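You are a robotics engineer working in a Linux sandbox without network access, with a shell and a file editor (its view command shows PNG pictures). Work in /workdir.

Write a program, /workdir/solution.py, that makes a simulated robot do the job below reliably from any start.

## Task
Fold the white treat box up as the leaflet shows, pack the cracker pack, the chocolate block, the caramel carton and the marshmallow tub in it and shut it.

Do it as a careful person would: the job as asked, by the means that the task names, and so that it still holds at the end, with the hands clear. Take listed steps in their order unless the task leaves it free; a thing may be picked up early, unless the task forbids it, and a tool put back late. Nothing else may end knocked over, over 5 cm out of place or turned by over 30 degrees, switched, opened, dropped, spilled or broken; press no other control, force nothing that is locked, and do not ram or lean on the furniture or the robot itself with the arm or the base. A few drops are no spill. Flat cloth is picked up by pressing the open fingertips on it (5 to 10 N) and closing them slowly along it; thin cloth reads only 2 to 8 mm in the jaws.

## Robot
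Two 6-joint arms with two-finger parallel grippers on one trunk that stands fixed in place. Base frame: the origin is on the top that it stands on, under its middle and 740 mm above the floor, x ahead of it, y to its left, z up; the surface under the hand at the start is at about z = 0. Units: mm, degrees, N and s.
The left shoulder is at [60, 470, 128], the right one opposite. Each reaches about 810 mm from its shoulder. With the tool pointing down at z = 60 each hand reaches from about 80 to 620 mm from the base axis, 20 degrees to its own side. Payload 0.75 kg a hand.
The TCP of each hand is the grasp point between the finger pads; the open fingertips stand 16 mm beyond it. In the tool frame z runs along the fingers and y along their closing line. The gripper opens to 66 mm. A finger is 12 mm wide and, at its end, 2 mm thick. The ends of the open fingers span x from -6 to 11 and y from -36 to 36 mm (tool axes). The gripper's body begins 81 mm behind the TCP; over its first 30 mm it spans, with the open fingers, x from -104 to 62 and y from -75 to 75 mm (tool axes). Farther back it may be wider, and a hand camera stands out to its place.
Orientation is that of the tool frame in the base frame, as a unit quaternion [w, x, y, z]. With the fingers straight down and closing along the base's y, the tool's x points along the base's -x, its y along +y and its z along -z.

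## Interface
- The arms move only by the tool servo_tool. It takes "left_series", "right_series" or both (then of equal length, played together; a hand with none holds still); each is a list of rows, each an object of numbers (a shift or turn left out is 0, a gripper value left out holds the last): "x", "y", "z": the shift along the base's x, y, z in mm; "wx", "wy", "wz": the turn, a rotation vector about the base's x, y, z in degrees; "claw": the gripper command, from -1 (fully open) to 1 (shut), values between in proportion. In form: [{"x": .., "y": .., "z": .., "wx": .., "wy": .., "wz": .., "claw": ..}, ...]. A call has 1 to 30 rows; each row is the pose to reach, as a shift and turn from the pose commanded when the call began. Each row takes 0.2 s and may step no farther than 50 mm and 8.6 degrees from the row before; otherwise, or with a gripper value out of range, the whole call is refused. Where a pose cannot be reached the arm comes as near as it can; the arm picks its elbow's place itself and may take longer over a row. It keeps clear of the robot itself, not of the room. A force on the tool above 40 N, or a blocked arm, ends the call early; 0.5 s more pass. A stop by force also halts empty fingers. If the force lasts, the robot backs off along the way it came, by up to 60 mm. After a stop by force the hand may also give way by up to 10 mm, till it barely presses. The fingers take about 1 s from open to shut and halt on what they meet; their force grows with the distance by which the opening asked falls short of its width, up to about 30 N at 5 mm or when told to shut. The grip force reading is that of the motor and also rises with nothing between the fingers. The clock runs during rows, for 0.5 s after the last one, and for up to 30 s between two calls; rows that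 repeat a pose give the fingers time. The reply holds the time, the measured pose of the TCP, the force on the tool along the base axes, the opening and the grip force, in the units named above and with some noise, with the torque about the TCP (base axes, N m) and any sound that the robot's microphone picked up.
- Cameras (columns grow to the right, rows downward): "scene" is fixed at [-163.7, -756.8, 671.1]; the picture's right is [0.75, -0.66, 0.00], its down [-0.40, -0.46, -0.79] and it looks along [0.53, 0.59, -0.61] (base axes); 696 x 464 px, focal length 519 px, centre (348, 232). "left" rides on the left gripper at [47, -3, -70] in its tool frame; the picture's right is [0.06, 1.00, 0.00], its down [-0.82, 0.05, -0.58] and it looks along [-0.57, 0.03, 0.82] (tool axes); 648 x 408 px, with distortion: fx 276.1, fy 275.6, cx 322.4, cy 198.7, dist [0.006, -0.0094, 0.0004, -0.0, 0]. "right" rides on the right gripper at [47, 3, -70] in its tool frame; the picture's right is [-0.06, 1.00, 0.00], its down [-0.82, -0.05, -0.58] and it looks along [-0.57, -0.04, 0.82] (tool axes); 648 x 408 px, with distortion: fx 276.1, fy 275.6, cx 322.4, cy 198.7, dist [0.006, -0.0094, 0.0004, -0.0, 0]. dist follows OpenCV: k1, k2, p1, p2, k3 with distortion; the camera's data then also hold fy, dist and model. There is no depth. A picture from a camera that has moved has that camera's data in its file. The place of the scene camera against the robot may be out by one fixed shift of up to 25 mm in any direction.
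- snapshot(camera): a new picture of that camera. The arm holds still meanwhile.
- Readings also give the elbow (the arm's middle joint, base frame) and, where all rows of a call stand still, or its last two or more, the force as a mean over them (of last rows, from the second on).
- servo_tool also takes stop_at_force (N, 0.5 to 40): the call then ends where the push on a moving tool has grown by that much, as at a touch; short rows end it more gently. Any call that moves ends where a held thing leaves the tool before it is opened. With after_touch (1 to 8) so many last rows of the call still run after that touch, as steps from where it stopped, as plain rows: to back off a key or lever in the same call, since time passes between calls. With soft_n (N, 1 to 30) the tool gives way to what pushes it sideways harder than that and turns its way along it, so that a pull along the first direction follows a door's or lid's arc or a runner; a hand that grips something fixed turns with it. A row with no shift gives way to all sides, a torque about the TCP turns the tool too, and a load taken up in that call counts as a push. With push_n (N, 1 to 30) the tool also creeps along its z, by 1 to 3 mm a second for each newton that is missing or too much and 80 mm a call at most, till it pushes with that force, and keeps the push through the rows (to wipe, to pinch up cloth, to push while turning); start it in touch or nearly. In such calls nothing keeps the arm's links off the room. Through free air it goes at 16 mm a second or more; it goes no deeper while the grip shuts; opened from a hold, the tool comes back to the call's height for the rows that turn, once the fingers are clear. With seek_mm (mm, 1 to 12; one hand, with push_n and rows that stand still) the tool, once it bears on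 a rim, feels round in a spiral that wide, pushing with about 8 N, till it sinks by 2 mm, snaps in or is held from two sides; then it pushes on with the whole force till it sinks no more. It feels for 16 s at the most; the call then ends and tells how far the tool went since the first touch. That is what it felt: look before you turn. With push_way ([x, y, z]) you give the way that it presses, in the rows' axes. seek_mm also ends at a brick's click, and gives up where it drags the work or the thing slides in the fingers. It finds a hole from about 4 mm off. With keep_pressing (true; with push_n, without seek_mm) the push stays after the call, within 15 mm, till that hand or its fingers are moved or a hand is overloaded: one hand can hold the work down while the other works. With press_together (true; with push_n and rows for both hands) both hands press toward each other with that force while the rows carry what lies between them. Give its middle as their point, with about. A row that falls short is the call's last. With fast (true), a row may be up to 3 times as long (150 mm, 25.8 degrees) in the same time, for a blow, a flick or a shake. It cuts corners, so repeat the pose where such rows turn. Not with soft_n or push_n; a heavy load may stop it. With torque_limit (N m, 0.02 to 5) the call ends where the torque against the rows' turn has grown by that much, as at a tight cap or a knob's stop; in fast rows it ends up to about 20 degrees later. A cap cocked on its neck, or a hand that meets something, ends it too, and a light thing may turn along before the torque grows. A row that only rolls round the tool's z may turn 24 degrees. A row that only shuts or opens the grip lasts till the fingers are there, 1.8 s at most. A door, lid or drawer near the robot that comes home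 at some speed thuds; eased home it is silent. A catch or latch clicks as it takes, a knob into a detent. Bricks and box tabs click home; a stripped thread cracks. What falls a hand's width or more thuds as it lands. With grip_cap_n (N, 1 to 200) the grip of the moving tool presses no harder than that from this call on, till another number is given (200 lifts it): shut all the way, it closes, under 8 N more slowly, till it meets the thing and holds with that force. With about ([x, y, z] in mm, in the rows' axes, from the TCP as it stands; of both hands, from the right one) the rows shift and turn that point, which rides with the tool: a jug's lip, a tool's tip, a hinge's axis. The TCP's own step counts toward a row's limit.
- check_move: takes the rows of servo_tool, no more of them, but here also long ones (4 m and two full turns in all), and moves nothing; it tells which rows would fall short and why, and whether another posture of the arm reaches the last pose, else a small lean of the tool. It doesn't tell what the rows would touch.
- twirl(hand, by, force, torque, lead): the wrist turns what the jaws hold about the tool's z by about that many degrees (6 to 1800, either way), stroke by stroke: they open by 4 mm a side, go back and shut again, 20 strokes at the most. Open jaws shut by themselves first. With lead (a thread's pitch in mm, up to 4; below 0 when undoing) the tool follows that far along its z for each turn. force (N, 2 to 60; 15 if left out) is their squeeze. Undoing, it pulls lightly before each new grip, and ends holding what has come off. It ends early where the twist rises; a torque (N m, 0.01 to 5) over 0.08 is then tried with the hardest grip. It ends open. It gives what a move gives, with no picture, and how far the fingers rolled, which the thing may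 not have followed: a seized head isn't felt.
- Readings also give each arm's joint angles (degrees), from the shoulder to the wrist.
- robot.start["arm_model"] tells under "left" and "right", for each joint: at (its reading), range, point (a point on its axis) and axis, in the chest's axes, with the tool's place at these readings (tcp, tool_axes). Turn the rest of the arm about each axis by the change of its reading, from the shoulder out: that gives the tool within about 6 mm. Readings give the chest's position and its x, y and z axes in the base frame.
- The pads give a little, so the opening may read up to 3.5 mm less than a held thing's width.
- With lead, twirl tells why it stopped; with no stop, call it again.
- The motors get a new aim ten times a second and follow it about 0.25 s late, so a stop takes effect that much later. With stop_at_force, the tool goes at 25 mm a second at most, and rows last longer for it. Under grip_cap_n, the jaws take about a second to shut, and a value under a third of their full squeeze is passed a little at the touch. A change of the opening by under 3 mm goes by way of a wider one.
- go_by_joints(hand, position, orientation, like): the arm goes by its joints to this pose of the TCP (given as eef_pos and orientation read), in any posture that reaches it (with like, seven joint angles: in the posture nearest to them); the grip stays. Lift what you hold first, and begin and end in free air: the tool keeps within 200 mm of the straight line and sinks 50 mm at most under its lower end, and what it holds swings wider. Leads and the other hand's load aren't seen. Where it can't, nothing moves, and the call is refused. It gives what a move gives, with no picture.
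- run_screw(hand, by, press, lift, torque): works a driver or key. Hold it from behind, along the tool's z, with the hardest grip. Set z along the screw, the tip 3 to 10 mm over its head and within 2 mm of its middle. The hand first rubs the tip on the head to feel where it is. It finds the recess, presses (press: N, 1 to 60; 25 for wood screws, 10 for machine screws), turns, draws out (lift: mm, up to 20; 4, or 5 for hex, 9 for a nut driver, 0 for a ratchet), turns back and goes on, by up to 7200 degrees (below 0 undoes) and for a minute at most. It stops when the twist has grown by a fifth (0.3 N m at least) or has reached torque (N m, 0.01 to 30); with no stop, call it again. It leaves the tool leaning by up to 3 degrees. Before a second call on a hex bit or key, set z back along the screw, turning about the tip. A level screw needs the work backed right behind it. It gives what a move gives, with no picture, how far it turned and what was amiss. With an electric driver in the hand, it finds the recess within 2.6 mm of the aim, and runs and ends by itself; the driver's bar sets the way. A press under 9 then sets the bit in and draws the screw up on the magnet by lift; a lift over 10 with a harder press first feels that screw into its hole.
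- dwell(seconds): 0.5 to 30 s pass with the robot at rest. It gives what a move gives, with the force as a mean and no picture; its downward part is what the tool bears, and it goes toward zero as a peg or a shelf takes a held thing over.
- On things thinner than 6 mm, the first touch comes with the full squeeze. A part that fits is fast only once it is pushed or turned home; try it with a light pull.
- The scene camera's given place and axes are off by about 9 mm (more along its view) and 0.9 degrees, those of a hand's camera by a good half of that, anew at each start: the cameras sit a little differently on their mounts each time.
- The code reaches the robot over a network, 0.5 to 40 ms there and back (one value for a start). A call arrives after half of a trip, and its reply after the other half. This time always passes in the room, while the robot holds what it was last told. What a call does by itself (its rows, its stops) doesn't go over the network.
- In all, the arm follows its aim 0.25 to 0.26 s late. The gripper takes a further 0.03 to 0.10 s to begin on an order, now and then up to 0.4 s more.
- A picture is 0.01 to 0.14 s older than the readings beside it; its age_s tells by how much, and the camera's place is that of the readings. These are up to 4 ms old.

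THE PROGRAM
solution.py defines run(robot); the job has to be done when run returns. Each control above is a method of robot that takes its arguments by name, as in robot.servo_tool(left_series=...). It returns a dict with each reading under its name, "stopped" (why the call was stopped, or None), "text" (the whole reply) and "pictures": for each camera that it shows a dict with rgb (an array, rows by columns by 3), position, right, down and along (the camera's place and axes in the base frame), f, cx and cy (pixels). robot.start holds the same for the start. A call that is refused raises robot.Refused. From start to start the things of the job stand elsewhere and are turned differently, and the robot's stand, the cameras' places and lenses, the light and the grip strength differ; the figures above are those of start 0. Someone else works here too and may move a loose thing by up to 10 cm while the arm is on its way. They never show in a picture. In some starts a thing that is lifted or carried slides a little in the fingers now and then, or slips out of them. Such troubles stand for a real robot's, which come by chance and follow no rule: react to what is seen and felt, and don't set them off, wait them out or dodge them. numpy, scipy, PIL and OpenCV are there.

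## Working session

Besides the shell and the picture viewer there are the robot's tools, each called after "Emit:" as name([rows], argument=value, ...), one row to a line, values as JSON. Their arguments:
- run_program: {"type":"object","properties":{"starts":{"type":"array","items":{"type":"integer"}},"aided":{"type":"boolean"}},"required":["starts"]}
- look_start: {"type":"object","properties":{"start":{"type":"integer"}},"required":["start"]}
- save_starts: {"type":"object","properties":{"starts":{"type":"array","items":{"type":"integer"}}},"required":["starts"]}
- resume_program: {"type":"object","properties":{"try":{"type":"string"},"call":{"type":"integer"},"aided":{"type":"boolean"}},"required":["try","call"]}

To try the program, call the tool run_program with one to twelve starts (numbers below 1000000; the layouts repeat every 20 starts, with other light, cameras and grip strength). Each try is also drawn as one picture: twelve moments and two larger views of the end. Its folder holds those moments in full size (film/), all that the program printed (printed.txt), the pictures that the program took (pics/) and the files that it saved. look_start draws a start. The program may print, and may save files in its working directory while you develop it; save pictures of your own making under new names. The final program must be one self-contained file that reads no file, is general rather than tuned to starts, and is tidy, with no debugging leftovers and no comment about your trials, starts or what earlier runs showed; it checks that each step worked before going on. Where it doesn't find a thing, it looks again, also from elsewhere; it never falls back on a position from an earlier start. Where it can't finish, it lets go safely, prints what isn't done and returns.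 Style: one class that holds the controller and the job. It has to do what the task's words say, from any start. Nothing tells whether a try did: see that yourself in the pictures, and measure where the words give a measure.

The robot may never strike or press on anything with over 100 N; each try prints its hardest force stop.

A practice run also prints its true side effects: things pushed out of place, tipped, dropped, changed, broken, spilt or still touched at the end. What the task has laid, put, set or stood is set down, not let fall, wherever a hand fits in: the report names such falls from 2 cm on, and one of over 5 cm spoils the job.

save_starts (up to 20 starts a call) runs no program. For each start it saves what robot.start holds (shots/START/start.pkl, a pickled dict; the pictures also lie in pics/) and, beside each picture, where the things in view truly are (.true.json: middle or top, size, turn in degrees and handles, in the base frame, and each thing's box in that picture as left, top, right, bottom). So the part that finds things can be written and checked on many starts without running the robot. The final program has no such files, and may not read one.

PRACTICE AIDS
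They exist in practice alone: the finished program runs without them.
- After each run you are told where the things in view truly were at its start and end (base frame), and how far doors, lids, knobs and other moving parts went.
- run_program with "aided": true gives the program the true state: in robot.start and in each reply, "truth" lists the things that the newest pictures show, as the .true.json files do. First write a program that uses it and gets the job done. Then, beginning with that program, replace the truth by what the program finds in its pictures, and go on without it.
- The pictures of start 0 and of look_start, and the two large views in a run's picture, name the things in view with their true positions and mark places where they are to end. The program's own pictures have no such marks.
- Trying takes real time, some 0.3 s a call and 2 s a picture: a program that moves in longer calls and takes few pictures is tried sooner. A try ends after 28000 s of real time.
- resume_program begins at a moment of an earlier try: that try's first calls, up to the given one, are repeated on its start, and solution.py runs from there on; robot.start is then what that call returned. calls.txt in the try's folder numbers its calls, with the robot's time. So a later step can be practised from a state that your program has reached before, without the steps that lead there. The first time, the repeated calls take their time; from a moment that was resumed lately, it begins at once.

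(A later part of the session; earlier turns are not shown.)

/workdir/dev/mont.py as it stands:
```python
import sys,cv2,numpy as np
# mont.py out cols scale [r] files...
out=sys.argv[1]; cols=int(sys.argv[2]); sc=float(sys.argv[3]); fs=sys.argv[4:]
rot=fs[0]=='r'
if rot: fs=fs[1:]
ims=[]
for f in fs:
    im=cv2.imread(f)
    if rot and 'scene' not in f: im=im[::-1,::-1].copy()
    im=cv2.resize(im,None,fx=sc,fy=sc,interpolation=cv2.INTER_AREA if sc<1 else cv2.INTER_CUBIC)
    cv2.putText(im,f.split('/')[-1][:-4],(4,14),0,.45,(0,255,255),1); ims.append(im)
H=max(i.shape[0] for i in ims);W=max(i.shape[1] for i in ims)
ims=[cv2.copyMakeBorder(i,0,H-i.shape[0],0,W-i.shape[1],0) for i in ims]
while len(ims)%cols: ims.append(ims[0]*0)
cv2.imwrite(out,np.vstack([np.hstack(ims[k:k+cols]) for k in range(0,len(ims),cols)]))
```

View /workdir/tmp/a.png

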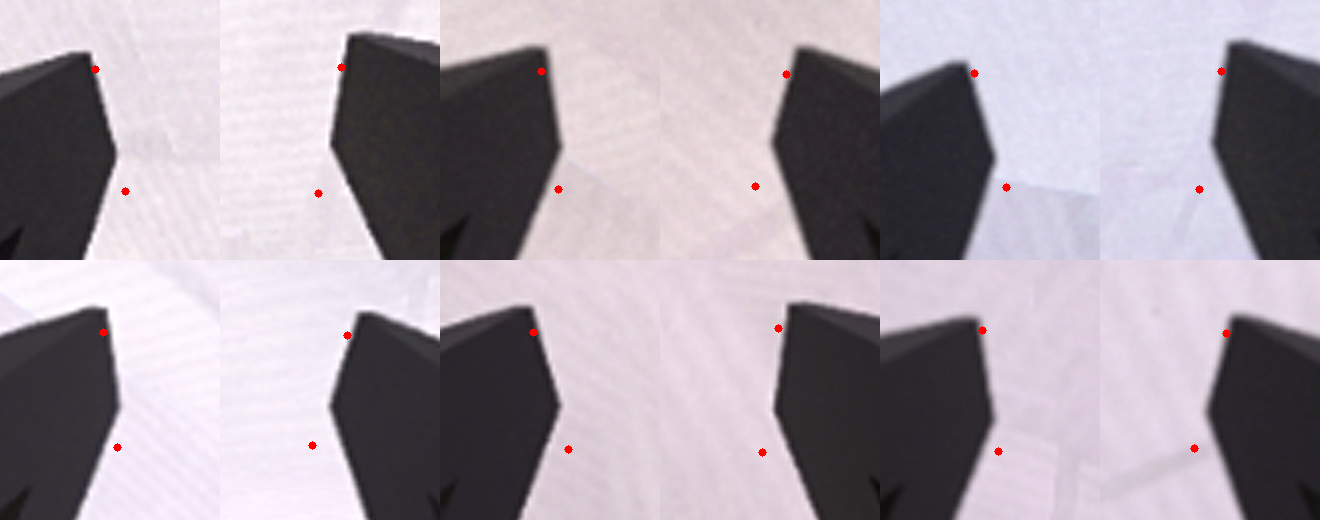

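```bash
cd /workdir; for r in 027 031 033 034 035 036; do echo $r $(ls runs/${r}_start10/pics/*.png | xargs -n1 basename | sed 's/.png//' | tr '\n' ' '); done; for r in 027 028 029 030 031 032 033 034 035; do echo "#### $r"; sed -n '/^def run/,$p' runs/${r}_start10/solution.py | grep -v -e '^def run' -e 'try:' -e finally -e 'b=J'; done; sed -n '/def stroke/,/^def run/p' runs/027_start10/solution.py; grep -v snap runs/027_start10/out.txt | cut -c1-200; grep -v snap runs/035_start10/out.txt | cut -c1-200
```

```text
027 113_right 122_right 135_left 142_left 151_left 169_right 171_left 179_right 182_right
031 145_right 150_left 170_right 179_right 181_right
033 183_right 186_right
034 188_right 198_right 217_right 229_right 241_right 251_right 261_right 270_right
035 219_right 230_right 241_right 251_right 262_right 273_right 282_right 293_right 303_right 314_right 325_right 331_right 337_right 344_right 350_right 356_right 363_right 369_right 374_left 375_scene
036 330_right 333_right 343_right 353_right 363_right 373_left 374_scene
#### 027
        HL=Rx(-30)@RL; HR=Rx(30)@RR
        b.over('right','left side',(91.5,20),(1,0),47.8,RR); b.over('right','right side',(-91.5,40),(-1,0),47.8,RR)
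        b.hold('right',0,-80,HR,15); b.q_('left',W(0,160,120,RL,3))
        for sx in (1,-1): b.ear('left',sx,1,RL,lean=0,end=150)
        b.up('right',40); b.q_('left',W(0,170,120,DOWN,66))
        if min(b.ang('left front ear'),b.ang('right front ear'))<50: return
        b.stroke('left',(0,147),(0,1),50.3,DOWN,name='inner wall',short=7)
        b.hold('right',0,-115,HR,20)
        b.front('left',DOWN); b.snap('right')
        b.roll('left',DOWN)
#### 028
        HL=Rx(-30)@RL; HR=Rx(30)@RR
        b.up('right',40); b.q_('left',W(0,170,120,DOWN,66))
        for k in range(5):
            b.stroke('left',(0,147),(0,1),50.3,DOWN,name='inner wall',short=7)
            if b.ang('inner wall')+b.ang('wall top')>15: break
        b.hold('right',0,-105,HR,15)
        b.front('left',DOWN); b.snap('right')
        b.roll('left',DOWN)
#### 029
    b=K(robot,STATE); W=b.W
        b.roll('left',DOWN)
#### 030
    b=K(robot,STATE); W=b.W
        b.curl('left',DOWN); b.roll('left',DOWN)
#### 031
        b.hold('right',0,-80,HR,15); b.q_('left',W(0,160,120,RL,4))
        for sx in (1,-1): b.ear('left',sx,1,RL)
        b.snap('right'); b.up('right',40); b.q_('left',W(0,170,120,DOWN,66))
        for k in range(5):
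            b.stroke('left',(0,147),(0,1),50.3,DOWN,name='inner wall',short=7)
            if b.ang('inner wall')+b.ang('wall top')>8: break
        b.hold('right',0,-105,HR,20)
        b.front('left',DOWN); b.roll('left',DOWN)
#### 032
        b.hold('right',0,-35,Rx(35)@RR,20)
        b.front('left',DOWN); b.roll('left',DOWN)
#### 033
        b.go(left=W(0,88,16,DOWN,20,(0,0,0)),hold=1)
        b.go(left=W(0,91,18,DOWN,0,(0,0,0)),hold=3,jaw=4)
        b.go(left=W(0,93,18,DOWN,0,(0,0,6)),hold=3); b.say(b.last['text'][:150],[k for k in b.last if 'left' not in k and 'right' not in k])
        b.snap('right')
        b.go(left=W(0,93,14,DOWN,0,(0,0,-10)),hold=3)
        b.go(left=W(0,93,14,DOWN,24,(0,0,0)),hold=3); b.snap('right')
#### 034
        b.up('left'); b.q_('left',W(0,330,150,RL,66)); b.up('right')
        b.drag('right',0,-30,RR,(255,50))
        b.q_('right',W(0,-170,120,RR,4)); b.hold('left',0,50,Rx(-20)@RL,12)
        for sx in (1,-1): b.ear('right',sx,-1,RR)
        b.up('left'); b.q_('left',W(0,130,150,RL,66)); b.q_('right',W(0,-250,100,RR,66))
        for n,sx in (('left',1),('right',-1)):
            b.fold('right',n+' lid wing',(87.6*sx,-250),(sx,0),38.5,RR); b.over('right',n+' lid wing',(87.6*sx,-250),(sx,0),38.5,RR,end=176)
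        b.q_('right',W(0,-320,100,DOWN,66))
        b.fold('right','lid flap',(0,-327),(0,-1),41.2,DOWN); b.over('right','lid flap',(0,-327),(0,-1),41.2,DOWN,end=176)
        b.snap('right'); b.snap('scene')
#### 035
        b.up('left'); b.q_('right',W(0,-270,100,RR,66)); b.q_('left',W(0,100,150,RL,66))
        for n,c,o,L,R,cap in (('left lid wing',(87.6,-235),(1,0),39.4,RR,14),('right lid wing',(-87.6,-235),(-1,0),39.4,RR,17),('lid flap',(0,-327),(0,-1),41.2,DOWN,15)):
            b.fold('right',n,c,o,L,R,90,cap=cap)
        b.snap('left'); b.snap('scene')
    def stroke(s,h,c,out,L,R0,N=20,P=6,amax=40,name='',short=5.5):
        at=s.crease(c,out,R0); s.fix(); s.q_(h,at(0,66,10,0,66,60)); s.snap(h); s.fix(); th0=s.ang(name)
        def chord(th): return A(L*cosd(th)+1.5*sind(th)+d,L*sind(th)-1.5*cosd(th)-1.5)
        flat=th0<4; w0=57 if flat else 60; d=w0-L*cosd(th0); log=[]
        def tell(r): log.append('%.0f w%.1f g%.0f N%.0f'%(s.ang(name),r[h+'_grip_width'],r[h+'_finger_force'],r[h+'_force'][2])); return r
        if flat:
            s.q_(h,[at(-5,66,d+5,z=15)]); s.q_(h,[at(-5,66,d+5,z=2.7),at(-5,66,d+5,3,z=2.7)],step=6)
            s.q_(h,at(-5,59,d+4,3,59,z=2.2),hold=1); s.q_(h,at(-5,59,d+4,N,z=2.2)); d+=2
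            r=tell(s.q_(h,[at(a,w0,d,N,np.interp(a,[-5,-1],[58,48]),z=max(0,-w0*sind(a)-3),P=np.interp(a,[-5,-2],[0,P])) for a in np.linspace(-5,0,11)],hold=-1)); a0=-3.5
        else:
            a0=-1.5; s.q_(h,[at(a0,66,d,z=15)]); s.q_(h,[at(a0,66,d),at(a0,66,d,N)],step=6); r=tell(s.q_(h,at(a0,w0,d,N,w0-short,P=P),jaw=4,hold=1))
        if th0<25: d=r[h+'_grip_width']-L*cosd(th0)+.5
        hh=chord(th0)@[-sind(a0),cosd(a0)]; path=[]; a=0; w=w0
        for th in np.arange(th0+6,131,3):
            v=chord(th); n=np.hypot(*v); u=np.degrees(np.arctan2(v[1],v[0])-np.arcsin(min(hh/n,.8)))
            if u>amax and th-amax<34: break
            u=min(u,amax); path.append((u,v@[cosd(u),sind(u)]-1))
        for part in np.array_split(path,2):
            if r['stopped']: break
            r=tell(s.q_(h,[at(a,w,d,N,w-short,P=P) for a,w in part],hold=-1)); a,w=part[-1]
        s.q_(h,[at(a-12,w,d,6,z=1),at(5,66,d,0,66,z=3)],jaw=8); s.q_(h,at(0,66,10,0,66,z=60)); s.note(' | '.join(log)+' rest %.0f'%s.ang(name))
    def fold(s,h,name,c,o,L,R):
        s.say('#',name)
        for k in range(6):
            s.stroke(h,c,o,L,R,name=name)
            if s.ang(name)>58: return
        raise Exception('not folded')
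    def roll(s,h,R,sq=35):
        W=s.W; s.fix(); e=lambda a:A(0,cosd(a),sind(a))
        def at(f,b,w=None,F=0,o=1.5,z=0):
            T=A(0,96.5,1.5+z)+47.9*e(f)+6.9*e(f+b/2)+sq*e(f+b)+o*e(f+b-90); w=w or min(50,99-T[1])
            return W(*(T+A(0,w/2,0)),R,w,F*e(f+b+90))
        s.q_(h,[at(45,40,50,z=50,o=25),at(45,40,50,o=25,z=-3)]); s.snap(h)
        s.q_(h,[at(f,42,50,4) for f in range(46,95,6)],hold=-1); s.note('up')
        for bs in (range(48,95,6),range(96,125,6),range(126,155,6),range(156,181,6)):
            s.q_(h,[at(92,b,50 if b<100 else None,8 if b<130 else 4) for b in bs],hold=-1,quiet=0)
        s.q_(h,(s.want[h][0],R,0),hold=3,quiet=0); s.note('shut'); s.snap('right')
        s.q_(h,(s.want[h][0],R,40,Z*0),hold=2); s.up(h); s.note('rest'); s.snap('right')
    def front(s,h,R0,sq=32):
        W=s.W; s.fix(); e=lambda a:A(0,cosd(a),sind(a))
        def tip(T,a,F=Z*0): return W(*(T-e(a)*33),Rx(a)@R0,66,F)
        def at(f,b,a,F): return tip(A(0,96.5,1.5)+47.9*e(f)+6.9*e(f+b/2)+sq*e(f+b)+1.5*e(f+b-90),a,F*e(f+b+90))
        s.q_(h,[tip(A(0,208,60),-35),tip(A(0,208,14),-35)])
        s.q_(h,[tip(A(0,208,3),-35),tip(A(0,192,3),-35)]+[at(f,20,-35,3) for f in range(6,92,5)],step=9,hold=-1); s.note('front')
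        s.q_(h,[at(93,b,-35+(b-20)*.3,7) for b in range(26,111,6)],hold=-1); s.note('curl')
        s.q_(h,[at(85,70,-10,0),at(60,45,-10,0),tip(A(0,150,100),-5),tip(A(0,160,140),0)],step=10); s.note('rest')
    def over(s,h,c,out,L,R0,d0=38,end=176,N=18,r=28):
        at=s.crease(c,out,R0); s.fix(); d=d0
        s.q_(h,[at(0,66,d,0,66,65)]); s.snap(h); s.fix(); s.q_(h,at(0,66,d,0,66,15),step=15); s.q_(h,[at(0,66,d),at(0,66,d,N),at(12,66,d,N),at(24,64,d,N,62)],step=6,turn=4,hold=-1); P=[]
        for th in np.linspace(80,end,20):
            d=np.interp(th,[138,165],[d0,max(d0,L+7)]); z=np.interp(th,[135,145],[0,2])
            v=A(r*cosd(th)+1.5*sind(th)+d,r*sind(th)-1.5*cosd(th)-1.5-z); w=np.hypot(*v); P.append(at(np.degrees(np.arctan2(v[1],v[0])),w,d,N,w-4*sind(th),z))
        s.q_(h,P[:12],hold=-1); s.note('over'); s.q_(h,P[12:],hold=2); s.note('over')
        s.q_(h,[at(0,w,d,0,z=14),at(0,w,d-12,0,z=32),at(0,w,d-25,0,z=65)],step=8); s.note('rest')
    def over(s,h,c,out,L,R0,d=41,end=162,N=18,r=27):
        at=s.crease(c,out,R0); s.fix()
        s.q_(h,[at(0,66,d,0,66,65)]); s.snap(h); s.fix(); s.q_(h,at(0,66,d,0,66,15),step=15); s.q_(h,[at(0,66,d),at(0,66,d,N),at(12,66,d,N),at(24,64,d,N,62)],step=6,turn=4,hold=-1); P=[]
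        for th in np.linspace(80,end,20):
            v=A(r*cosd(th)+1.5*sind(th)+d,r*sind(th)-1.5*cosd(th)-1.5); w=np.hypot(*v); a=np.degrees(np.arctan2(v[1],v[0])); P.append(at(a,w,d,N,w-3*sind(th)))
        s.q_(h,P,hold=2,on=3,quiet=0)
        s.q_(h,[at(a,w,d,0,z=6),at(10,w,d-8,0,z=28),at(0,w,d-25,0,z=65)],step=8,on=2); s.note('rest')
    def ear(s,h,sx,sy,R0,lean=0,end=150,r=45):
        W=s.W; s.fix(); c=A(sx*(91.5+15*sind(lean)),sy*93.3,0); R=rv(A(-15*sy,26*sx,0))@R0
        def at(th,o,z=14): return W(*(c+r*A(-sx*sind(th),sy*cosd(th),0)+o*A(sx*cosd(th),sy*sind(th),0)+Z*(z+r*sind(th)*sind(lean))),R,3)
        s.q_(h,[at(0,35,90),at(0,20)]); s.snap(h)
        for ts in ((0,10,20),(30,40,50,60),range(70,end+1,10)): s.q_(h,[at(t,np.interp(t,[0,90,150],[3,8,22]),14+t*.1) for t in ts],step=8,hold=-1); s.note('ear')
        s.q_(h,[at(end-30,20,36),at(end-50,20,90)]); s.note('rest')
    def over(s,h,name,c,out,L,R0,end=168,N=20):
        at=s.crease(c,out,R0); s.fix()
        s.q_(h,[at(0,66,40,0,66,65)]); s.snap(h); s.fix(); d=min(L+8,64-L*cosd(s.ang(name))); r=min(d-16,L-9)
        s.q_(h,[at(0,66,d-7,0,66,55),at(0,66,d-7,0,66,15)],step=15); s.q_(h,[at(0,66,d,z=6),at(0,66,d),at(0,66,d,N)],step=6); P=[(12,66),(22,66)]
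        for th in np.linspace(100,end,16):
            v=A(r*cosd(th)+1.5*sind(th)+d,r*sind(th)-1.5*cosd(th)-1.5); P.append((np.degrees(np.arctan2(v[1],v[0])),min(66,np.hypot(*v))))
        s.q_(h,[at(a,w,d,N,w-3) for a,w in P],turn=4,hold=2,on=3,quiet=0)
        s.q_(h,[at(a,w,d,N/2,min(66,w+3)) for a,w in P[::-2]]+[at(0,66,d,N/2,66)],on=2); s.q_(h,[at(0,66,d,0,z=3),at(0,66,d-10,z=15),at(0,66,d-20,z=65)],step=15); s.note('rest')
def run(robot):
90 R [55.6 19.6 14.2] off [ 9.5 -0.4 7.2] F[ 1 -2 29] w19.4 g7 | box [238, -81, 2] 179 t0 LS=149 LFE=-29 LBE=-29 
92 rest box [235, -83, 2] 180 t0 LS=85 LFE=-11 LBE=-11 
97 R [-50.4 38.5 15.2] off [-5.2 -1.2 8.2] F[ 2 1 34] w19.7 g9 | box [235, -83, 2] 180 t0 RS=151 RFE=-35 RBE=-36 
98 R [-50.2 38.5 14.4] off [-4.9 -1.1 7.4] F[-4 -9 33] w19.1 g7 | box [235, -83, 2] 180 t0 RFE=-42 RBE=-43 
100 rest box [235, -83, 2] 179 t0 RS=88 RFE=-23 RBE=-23 
106 ear box [237, -81, 1] 179 t0 LFE=19 
107 ear box [237, -81, 1] 179 t0 LFE=55 
108 ear box [237, -81, 1] 179 t0 LFE=147 
109 rest box [237, -81, 1] 179 t0 LS=82 LFE=73 
112 ear box [237, -81, 1] 179 t0 RS=85 RFE=20 
113 ear box [237, -81, 1] 179 t0 RS=88 RFE=54 
114 ear box [237, -81, 1] 179 t0 RFE=146 
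115 rest box [237, -81, 1] 179 t0 RS=84 RFE=73 
128 2 w53.5 g15 N21 | 12 w50.5 g11 N20 | 4 w41.6 g0 N17 rest 4 box [237, -86, 2] 179 t0 IW=4 
130 R [ 1. -117. 7.] off [ 1.5 -0.2 2. ] F[-3 -2 0] w65.4 g1 | box [238, -85, 2] 178 t0  stopped in row 7 (right hand):  at 43 N (the readi
132 L [ -0.9 179.8 20.3] off [ -0.9 122.6 -85.2] F[ 3 -4 0] w65.5 g0 | box [238, -85, 2] 178 t0  stopped in row 5 (left hand):  at 40 N (the readin
132 front box [238, -85, 2] 178 t0  
133 curl box [238, -85, 2] 178 t0  
134 rest box [238, -85, 2] 178 t0  
138 up box [238, -85, 2] 178 t0  
139 L [-2.6 84.5 43.4] off [ -2.6 4.8 -11. ] F[0 0 4] w50.4 g0 | box [238, -85, 2] 178 t0  
140 L [-1.7 85.4 23.5] off [ -1.6 6.8 -11.9] F[-1 -1 3] w40.3 g0 | box [238, -85, 2] 178 t0  
141 L [-0.2 91.2 10. ] off [ -0.2 6.5 -10.8] F[ 6 -16 -3] w29.0 g0 | box [238, -85, 2] 178 t0  
142 L [ 0.9 98.3 9.7] off [ 0.9 4.9 -4.4] F[ 6 -15 -2] w11.5 g0 | box [238, -85, 2] 178 t0  
143 L [ 0.5 98.5 9.8] off [ 0.5 5.2 -4.3] F[-1 3 -4] w0.0 g20 | box [238, -85, 2] 178 t0  
143 shut box [238, -85, 2] 178 t0  
146 rest box [238, -85, 2] 178 t0  
# left lid wing
179 2 w58.5 g12 N23 | 0 w48.7 g0 N21 | 0 w45.4 g0 N21 | 0 w41.8 g0 N21 rest 0 box [265, 45, 2] 179 t0  
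189 3 w59.6 g15 N23 | 2 w52.6 g0 N22 | 2 w50.6 g0 N19 | 2 w46.1 g0 N19 rest 2 box [263, 44, 2] 179 t0 LS=89 LW=2 
199 6 w60.4 g15 N23 | 24 w59.1 g15 N22 | 13 w46.5 g0 N21 | 13 w41.8 g0 N18 rest 13 box [261, 43, 2] 178 t0 LW=13 
209 13 w64.1 g14 N27 | 48 w51.6 g2 N21 | 53 w36.2 g7 N27 | 54 w36.1 g15 N34 rest 26 box [250, 45, 2] 175 t0 LW=26 
219 26 w62.4 g10 N25 | 64 w49.4 g2 N20 | 90 w36.6 g3 N24 | 114 w14.6 g0 N26 rest 60 box [242, 45, 2] 173 t0 LW=60 
226 R [ 77.6 -236.3 12.6] off [ 1.9 -0.8 2.2] F[1 0 1] w33.6 g0 | box [237, 50, 2] 170 t0 LW=96  stopped in row 9 (right hand):  at 47 N (the readi
227 64 w58.2 g2 N23 | 100 w44.7 g5 N19 | 96 w33.6 g0 N1 rest 73 box [231, 53, 2] 167 t0 LW=73 
237 75 w52.9 g0 N23 | 113 w43.7 g6 N19 | 148 w26.5 g0 N31 | 172 w14.5 g1 N23 rest 93 box [232, 53, 2] 167 t0 LW=93 
# right lid wing
247 4 w61.6 g15 N19 | 21 w56.2 g10 N17 | 40 w53.7 g11 N30 | 55 w46.2 g6 N28 rest 24 box [238, 52, 2] 168 t0 RW=24 
257 24 w62.4 g10 N22 | 62 w49.8 g2 N25 | 101 w33.7 g0 N23 | 128 w16.1 g1 N22 rest 64 box [240, 51, 2] 169 t0 RW=64 
267 68 w58.2 g1 N22 | 103 w46.2 g5 N28 | 145 w28.8 g0 N25 | 172 w15.1 g1 N21 rest 94 box [239, 50, 2] 169 t0 RW=94 
# lid flap
271 R [ -1.6 -342.8 1.2] off [-1.6 -9.7 -1.1] F[-1 -2 5] w66.0 g1 | box [239, 50, 2] 169 t0   stopped in row 8 (right hand):  at 45 N (the readi
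272 R [ -1.2 -342.8 1.1] off [-1.1 -7. -1.6] F[3 6 1] w65.8 g0 | box [240, 53, 2] 169 t0   stopped in row 3 (right hand):  at 41 N (the readi
273 0 w65.8 g0 N7 rest 0 box [240, 53, 2] 169 t0  
277 R [ -0.2 -342.3 1.1] off [-0.2 -9.2 -1.2] F[-2 -2 5] w65.9 g0 | box [240, 53, 2] 169 t0   stopped in row 9 (right hand):  at 40 N (the readi
278 R [ -1.2 -341.7 1. ] off [ 0.2 -5.9 -1.7] F[4 7 0] w66.0 g0 | box [241, 56, 2] 169 t0   stopped in row 3 (right hand):  at 51 N (the readi
279 0 w66.0 g0 N8 rest 0 box [241, 56, 2] 169 t0  
283 R [ -0.6 -342.2 1.2] off [-0.6 -9. -1.1] F[-2 -1 6] w66.0 g1 | box [241, 56, 2] 169 t0   stopped in row 9 (right hand):  at 40 N (the readi
284 R [ -0.4 -341.2 1.2] off [-0.7 -6. -1.5] F[-2 1 6] w65.3 g0 | box [241, 58, 2] 169 t0   stopped in row 3 (right hand):  at 48 N (the readi
285 0 w65.3 g0 N6 rest 0 box [243, 62, 2] 169 t0  
289 R [ -1.3 -341. 1.1] off [-1.3 -7.9 -1.2] F[1 2 7] w66.0 g0 | box [243, 62, 2] 169 t0   stopped in row 8 (right hand):  at 43 N (the readi
290 R [ -1.6 -340.6 0.8] off [-1.1 -5.8 -1.9] F[1 2 3] w65.4 g0 | box [243, 63, 2] 169 t0   stopped in row 3 (right hand):  at 50 N (the readi
291 0 w65.4 g0 N4 rest 1 box [245, 67, 2] 169 t0  
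295 R [ -1.3 -342.9 0.9] off [-0.6 -9.7 -1.4] F[-1 -2 6] w66.0 g0 | box [245, 67, 2] 169 t0   stopped in row 8 (right hand):  at 40 N (the readi
296 R [ -0.6 -342.2 0.9] off [-0.3 -6.9 -1.9] F[-1 0 5] w64.4 g0 | box [245, 69, 2] 169 t0   stopped in row 3 (right hand):  at 49 N (the readi
297 1 w64.4 g0 N5 rest 1 box [245, 73, 2] 169 t0  
301 R [ 0.3 -341.8 1.3] off [ 0.2 -8.7 -1. ] F[0 0 3] w66.0 g0 | box [245, 73, 2] 169 t0   stopped in row 8 (right hand):  at 43 N (the readi
302 R [ -0.6 -340.1 1. ] off [ 0.2 -7.3 -1.7] F[-1 0 -1] w62.3 g1 | box [245, 72, 2] 169 t0   stopped in row 3 (right hand):  at 46 N (the readi
303 1 w62.3 g1 N1 rest 1 box [247, 77, 2] 169 t0  
307 R [ -0.1 -342.4 0.8] off [ 0.2 -9.3 -1.5] F[-1 -3 0] w66.0 g0 | box [247, 77, 2] 169 t0   stopped in row 10 (right hand):  at 40 N (the read
308 R [ 0.9 -342.5 1.1] off [ 0.5 -7.3 -1.6] F[ 2 3 -1] w65.7 g0 | box [247, 79, 2] 169 t0   stopped in row 3 (right hand):  at 40 N (the readi
309 1 w65.7 g0 N4 rest 1 box [248, 81, 2] 169 t0  
313 R [ -0.1 -341.8 1.1] off [-0.4 -8.8 -1.2] F[-1 -3 1] w65.9 g0 | box [248, 81, 2] 169 t0   stopped in row 11 (right hand):  at 40 N (the read
314 R [ -0.3 -341.6 1.2] off [-0. -6.3 -1.5] F[ 3 5 -2] w65.6 g0 | box [249, 83, 2] 169 t0   stopped in row 3 (right hand):  at 45 N (the readi
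315 1 w65.6 g0 N6 rest 1 box [250, 84, 2] 168 t0  
```

```bash
cd /workdir/runs; python3 ../dev/mont.py ../tmp/a.png 3 .8 r 027*/pics/{113_right,135_left,151_left}.png 031*/pics/150_left.png 034*/pics/188_right.png 035*/pics/{282_right,325_right}.png 036*/pics/373_left.png 045*/pics/3*_left.png
```

```text
(no output)
```

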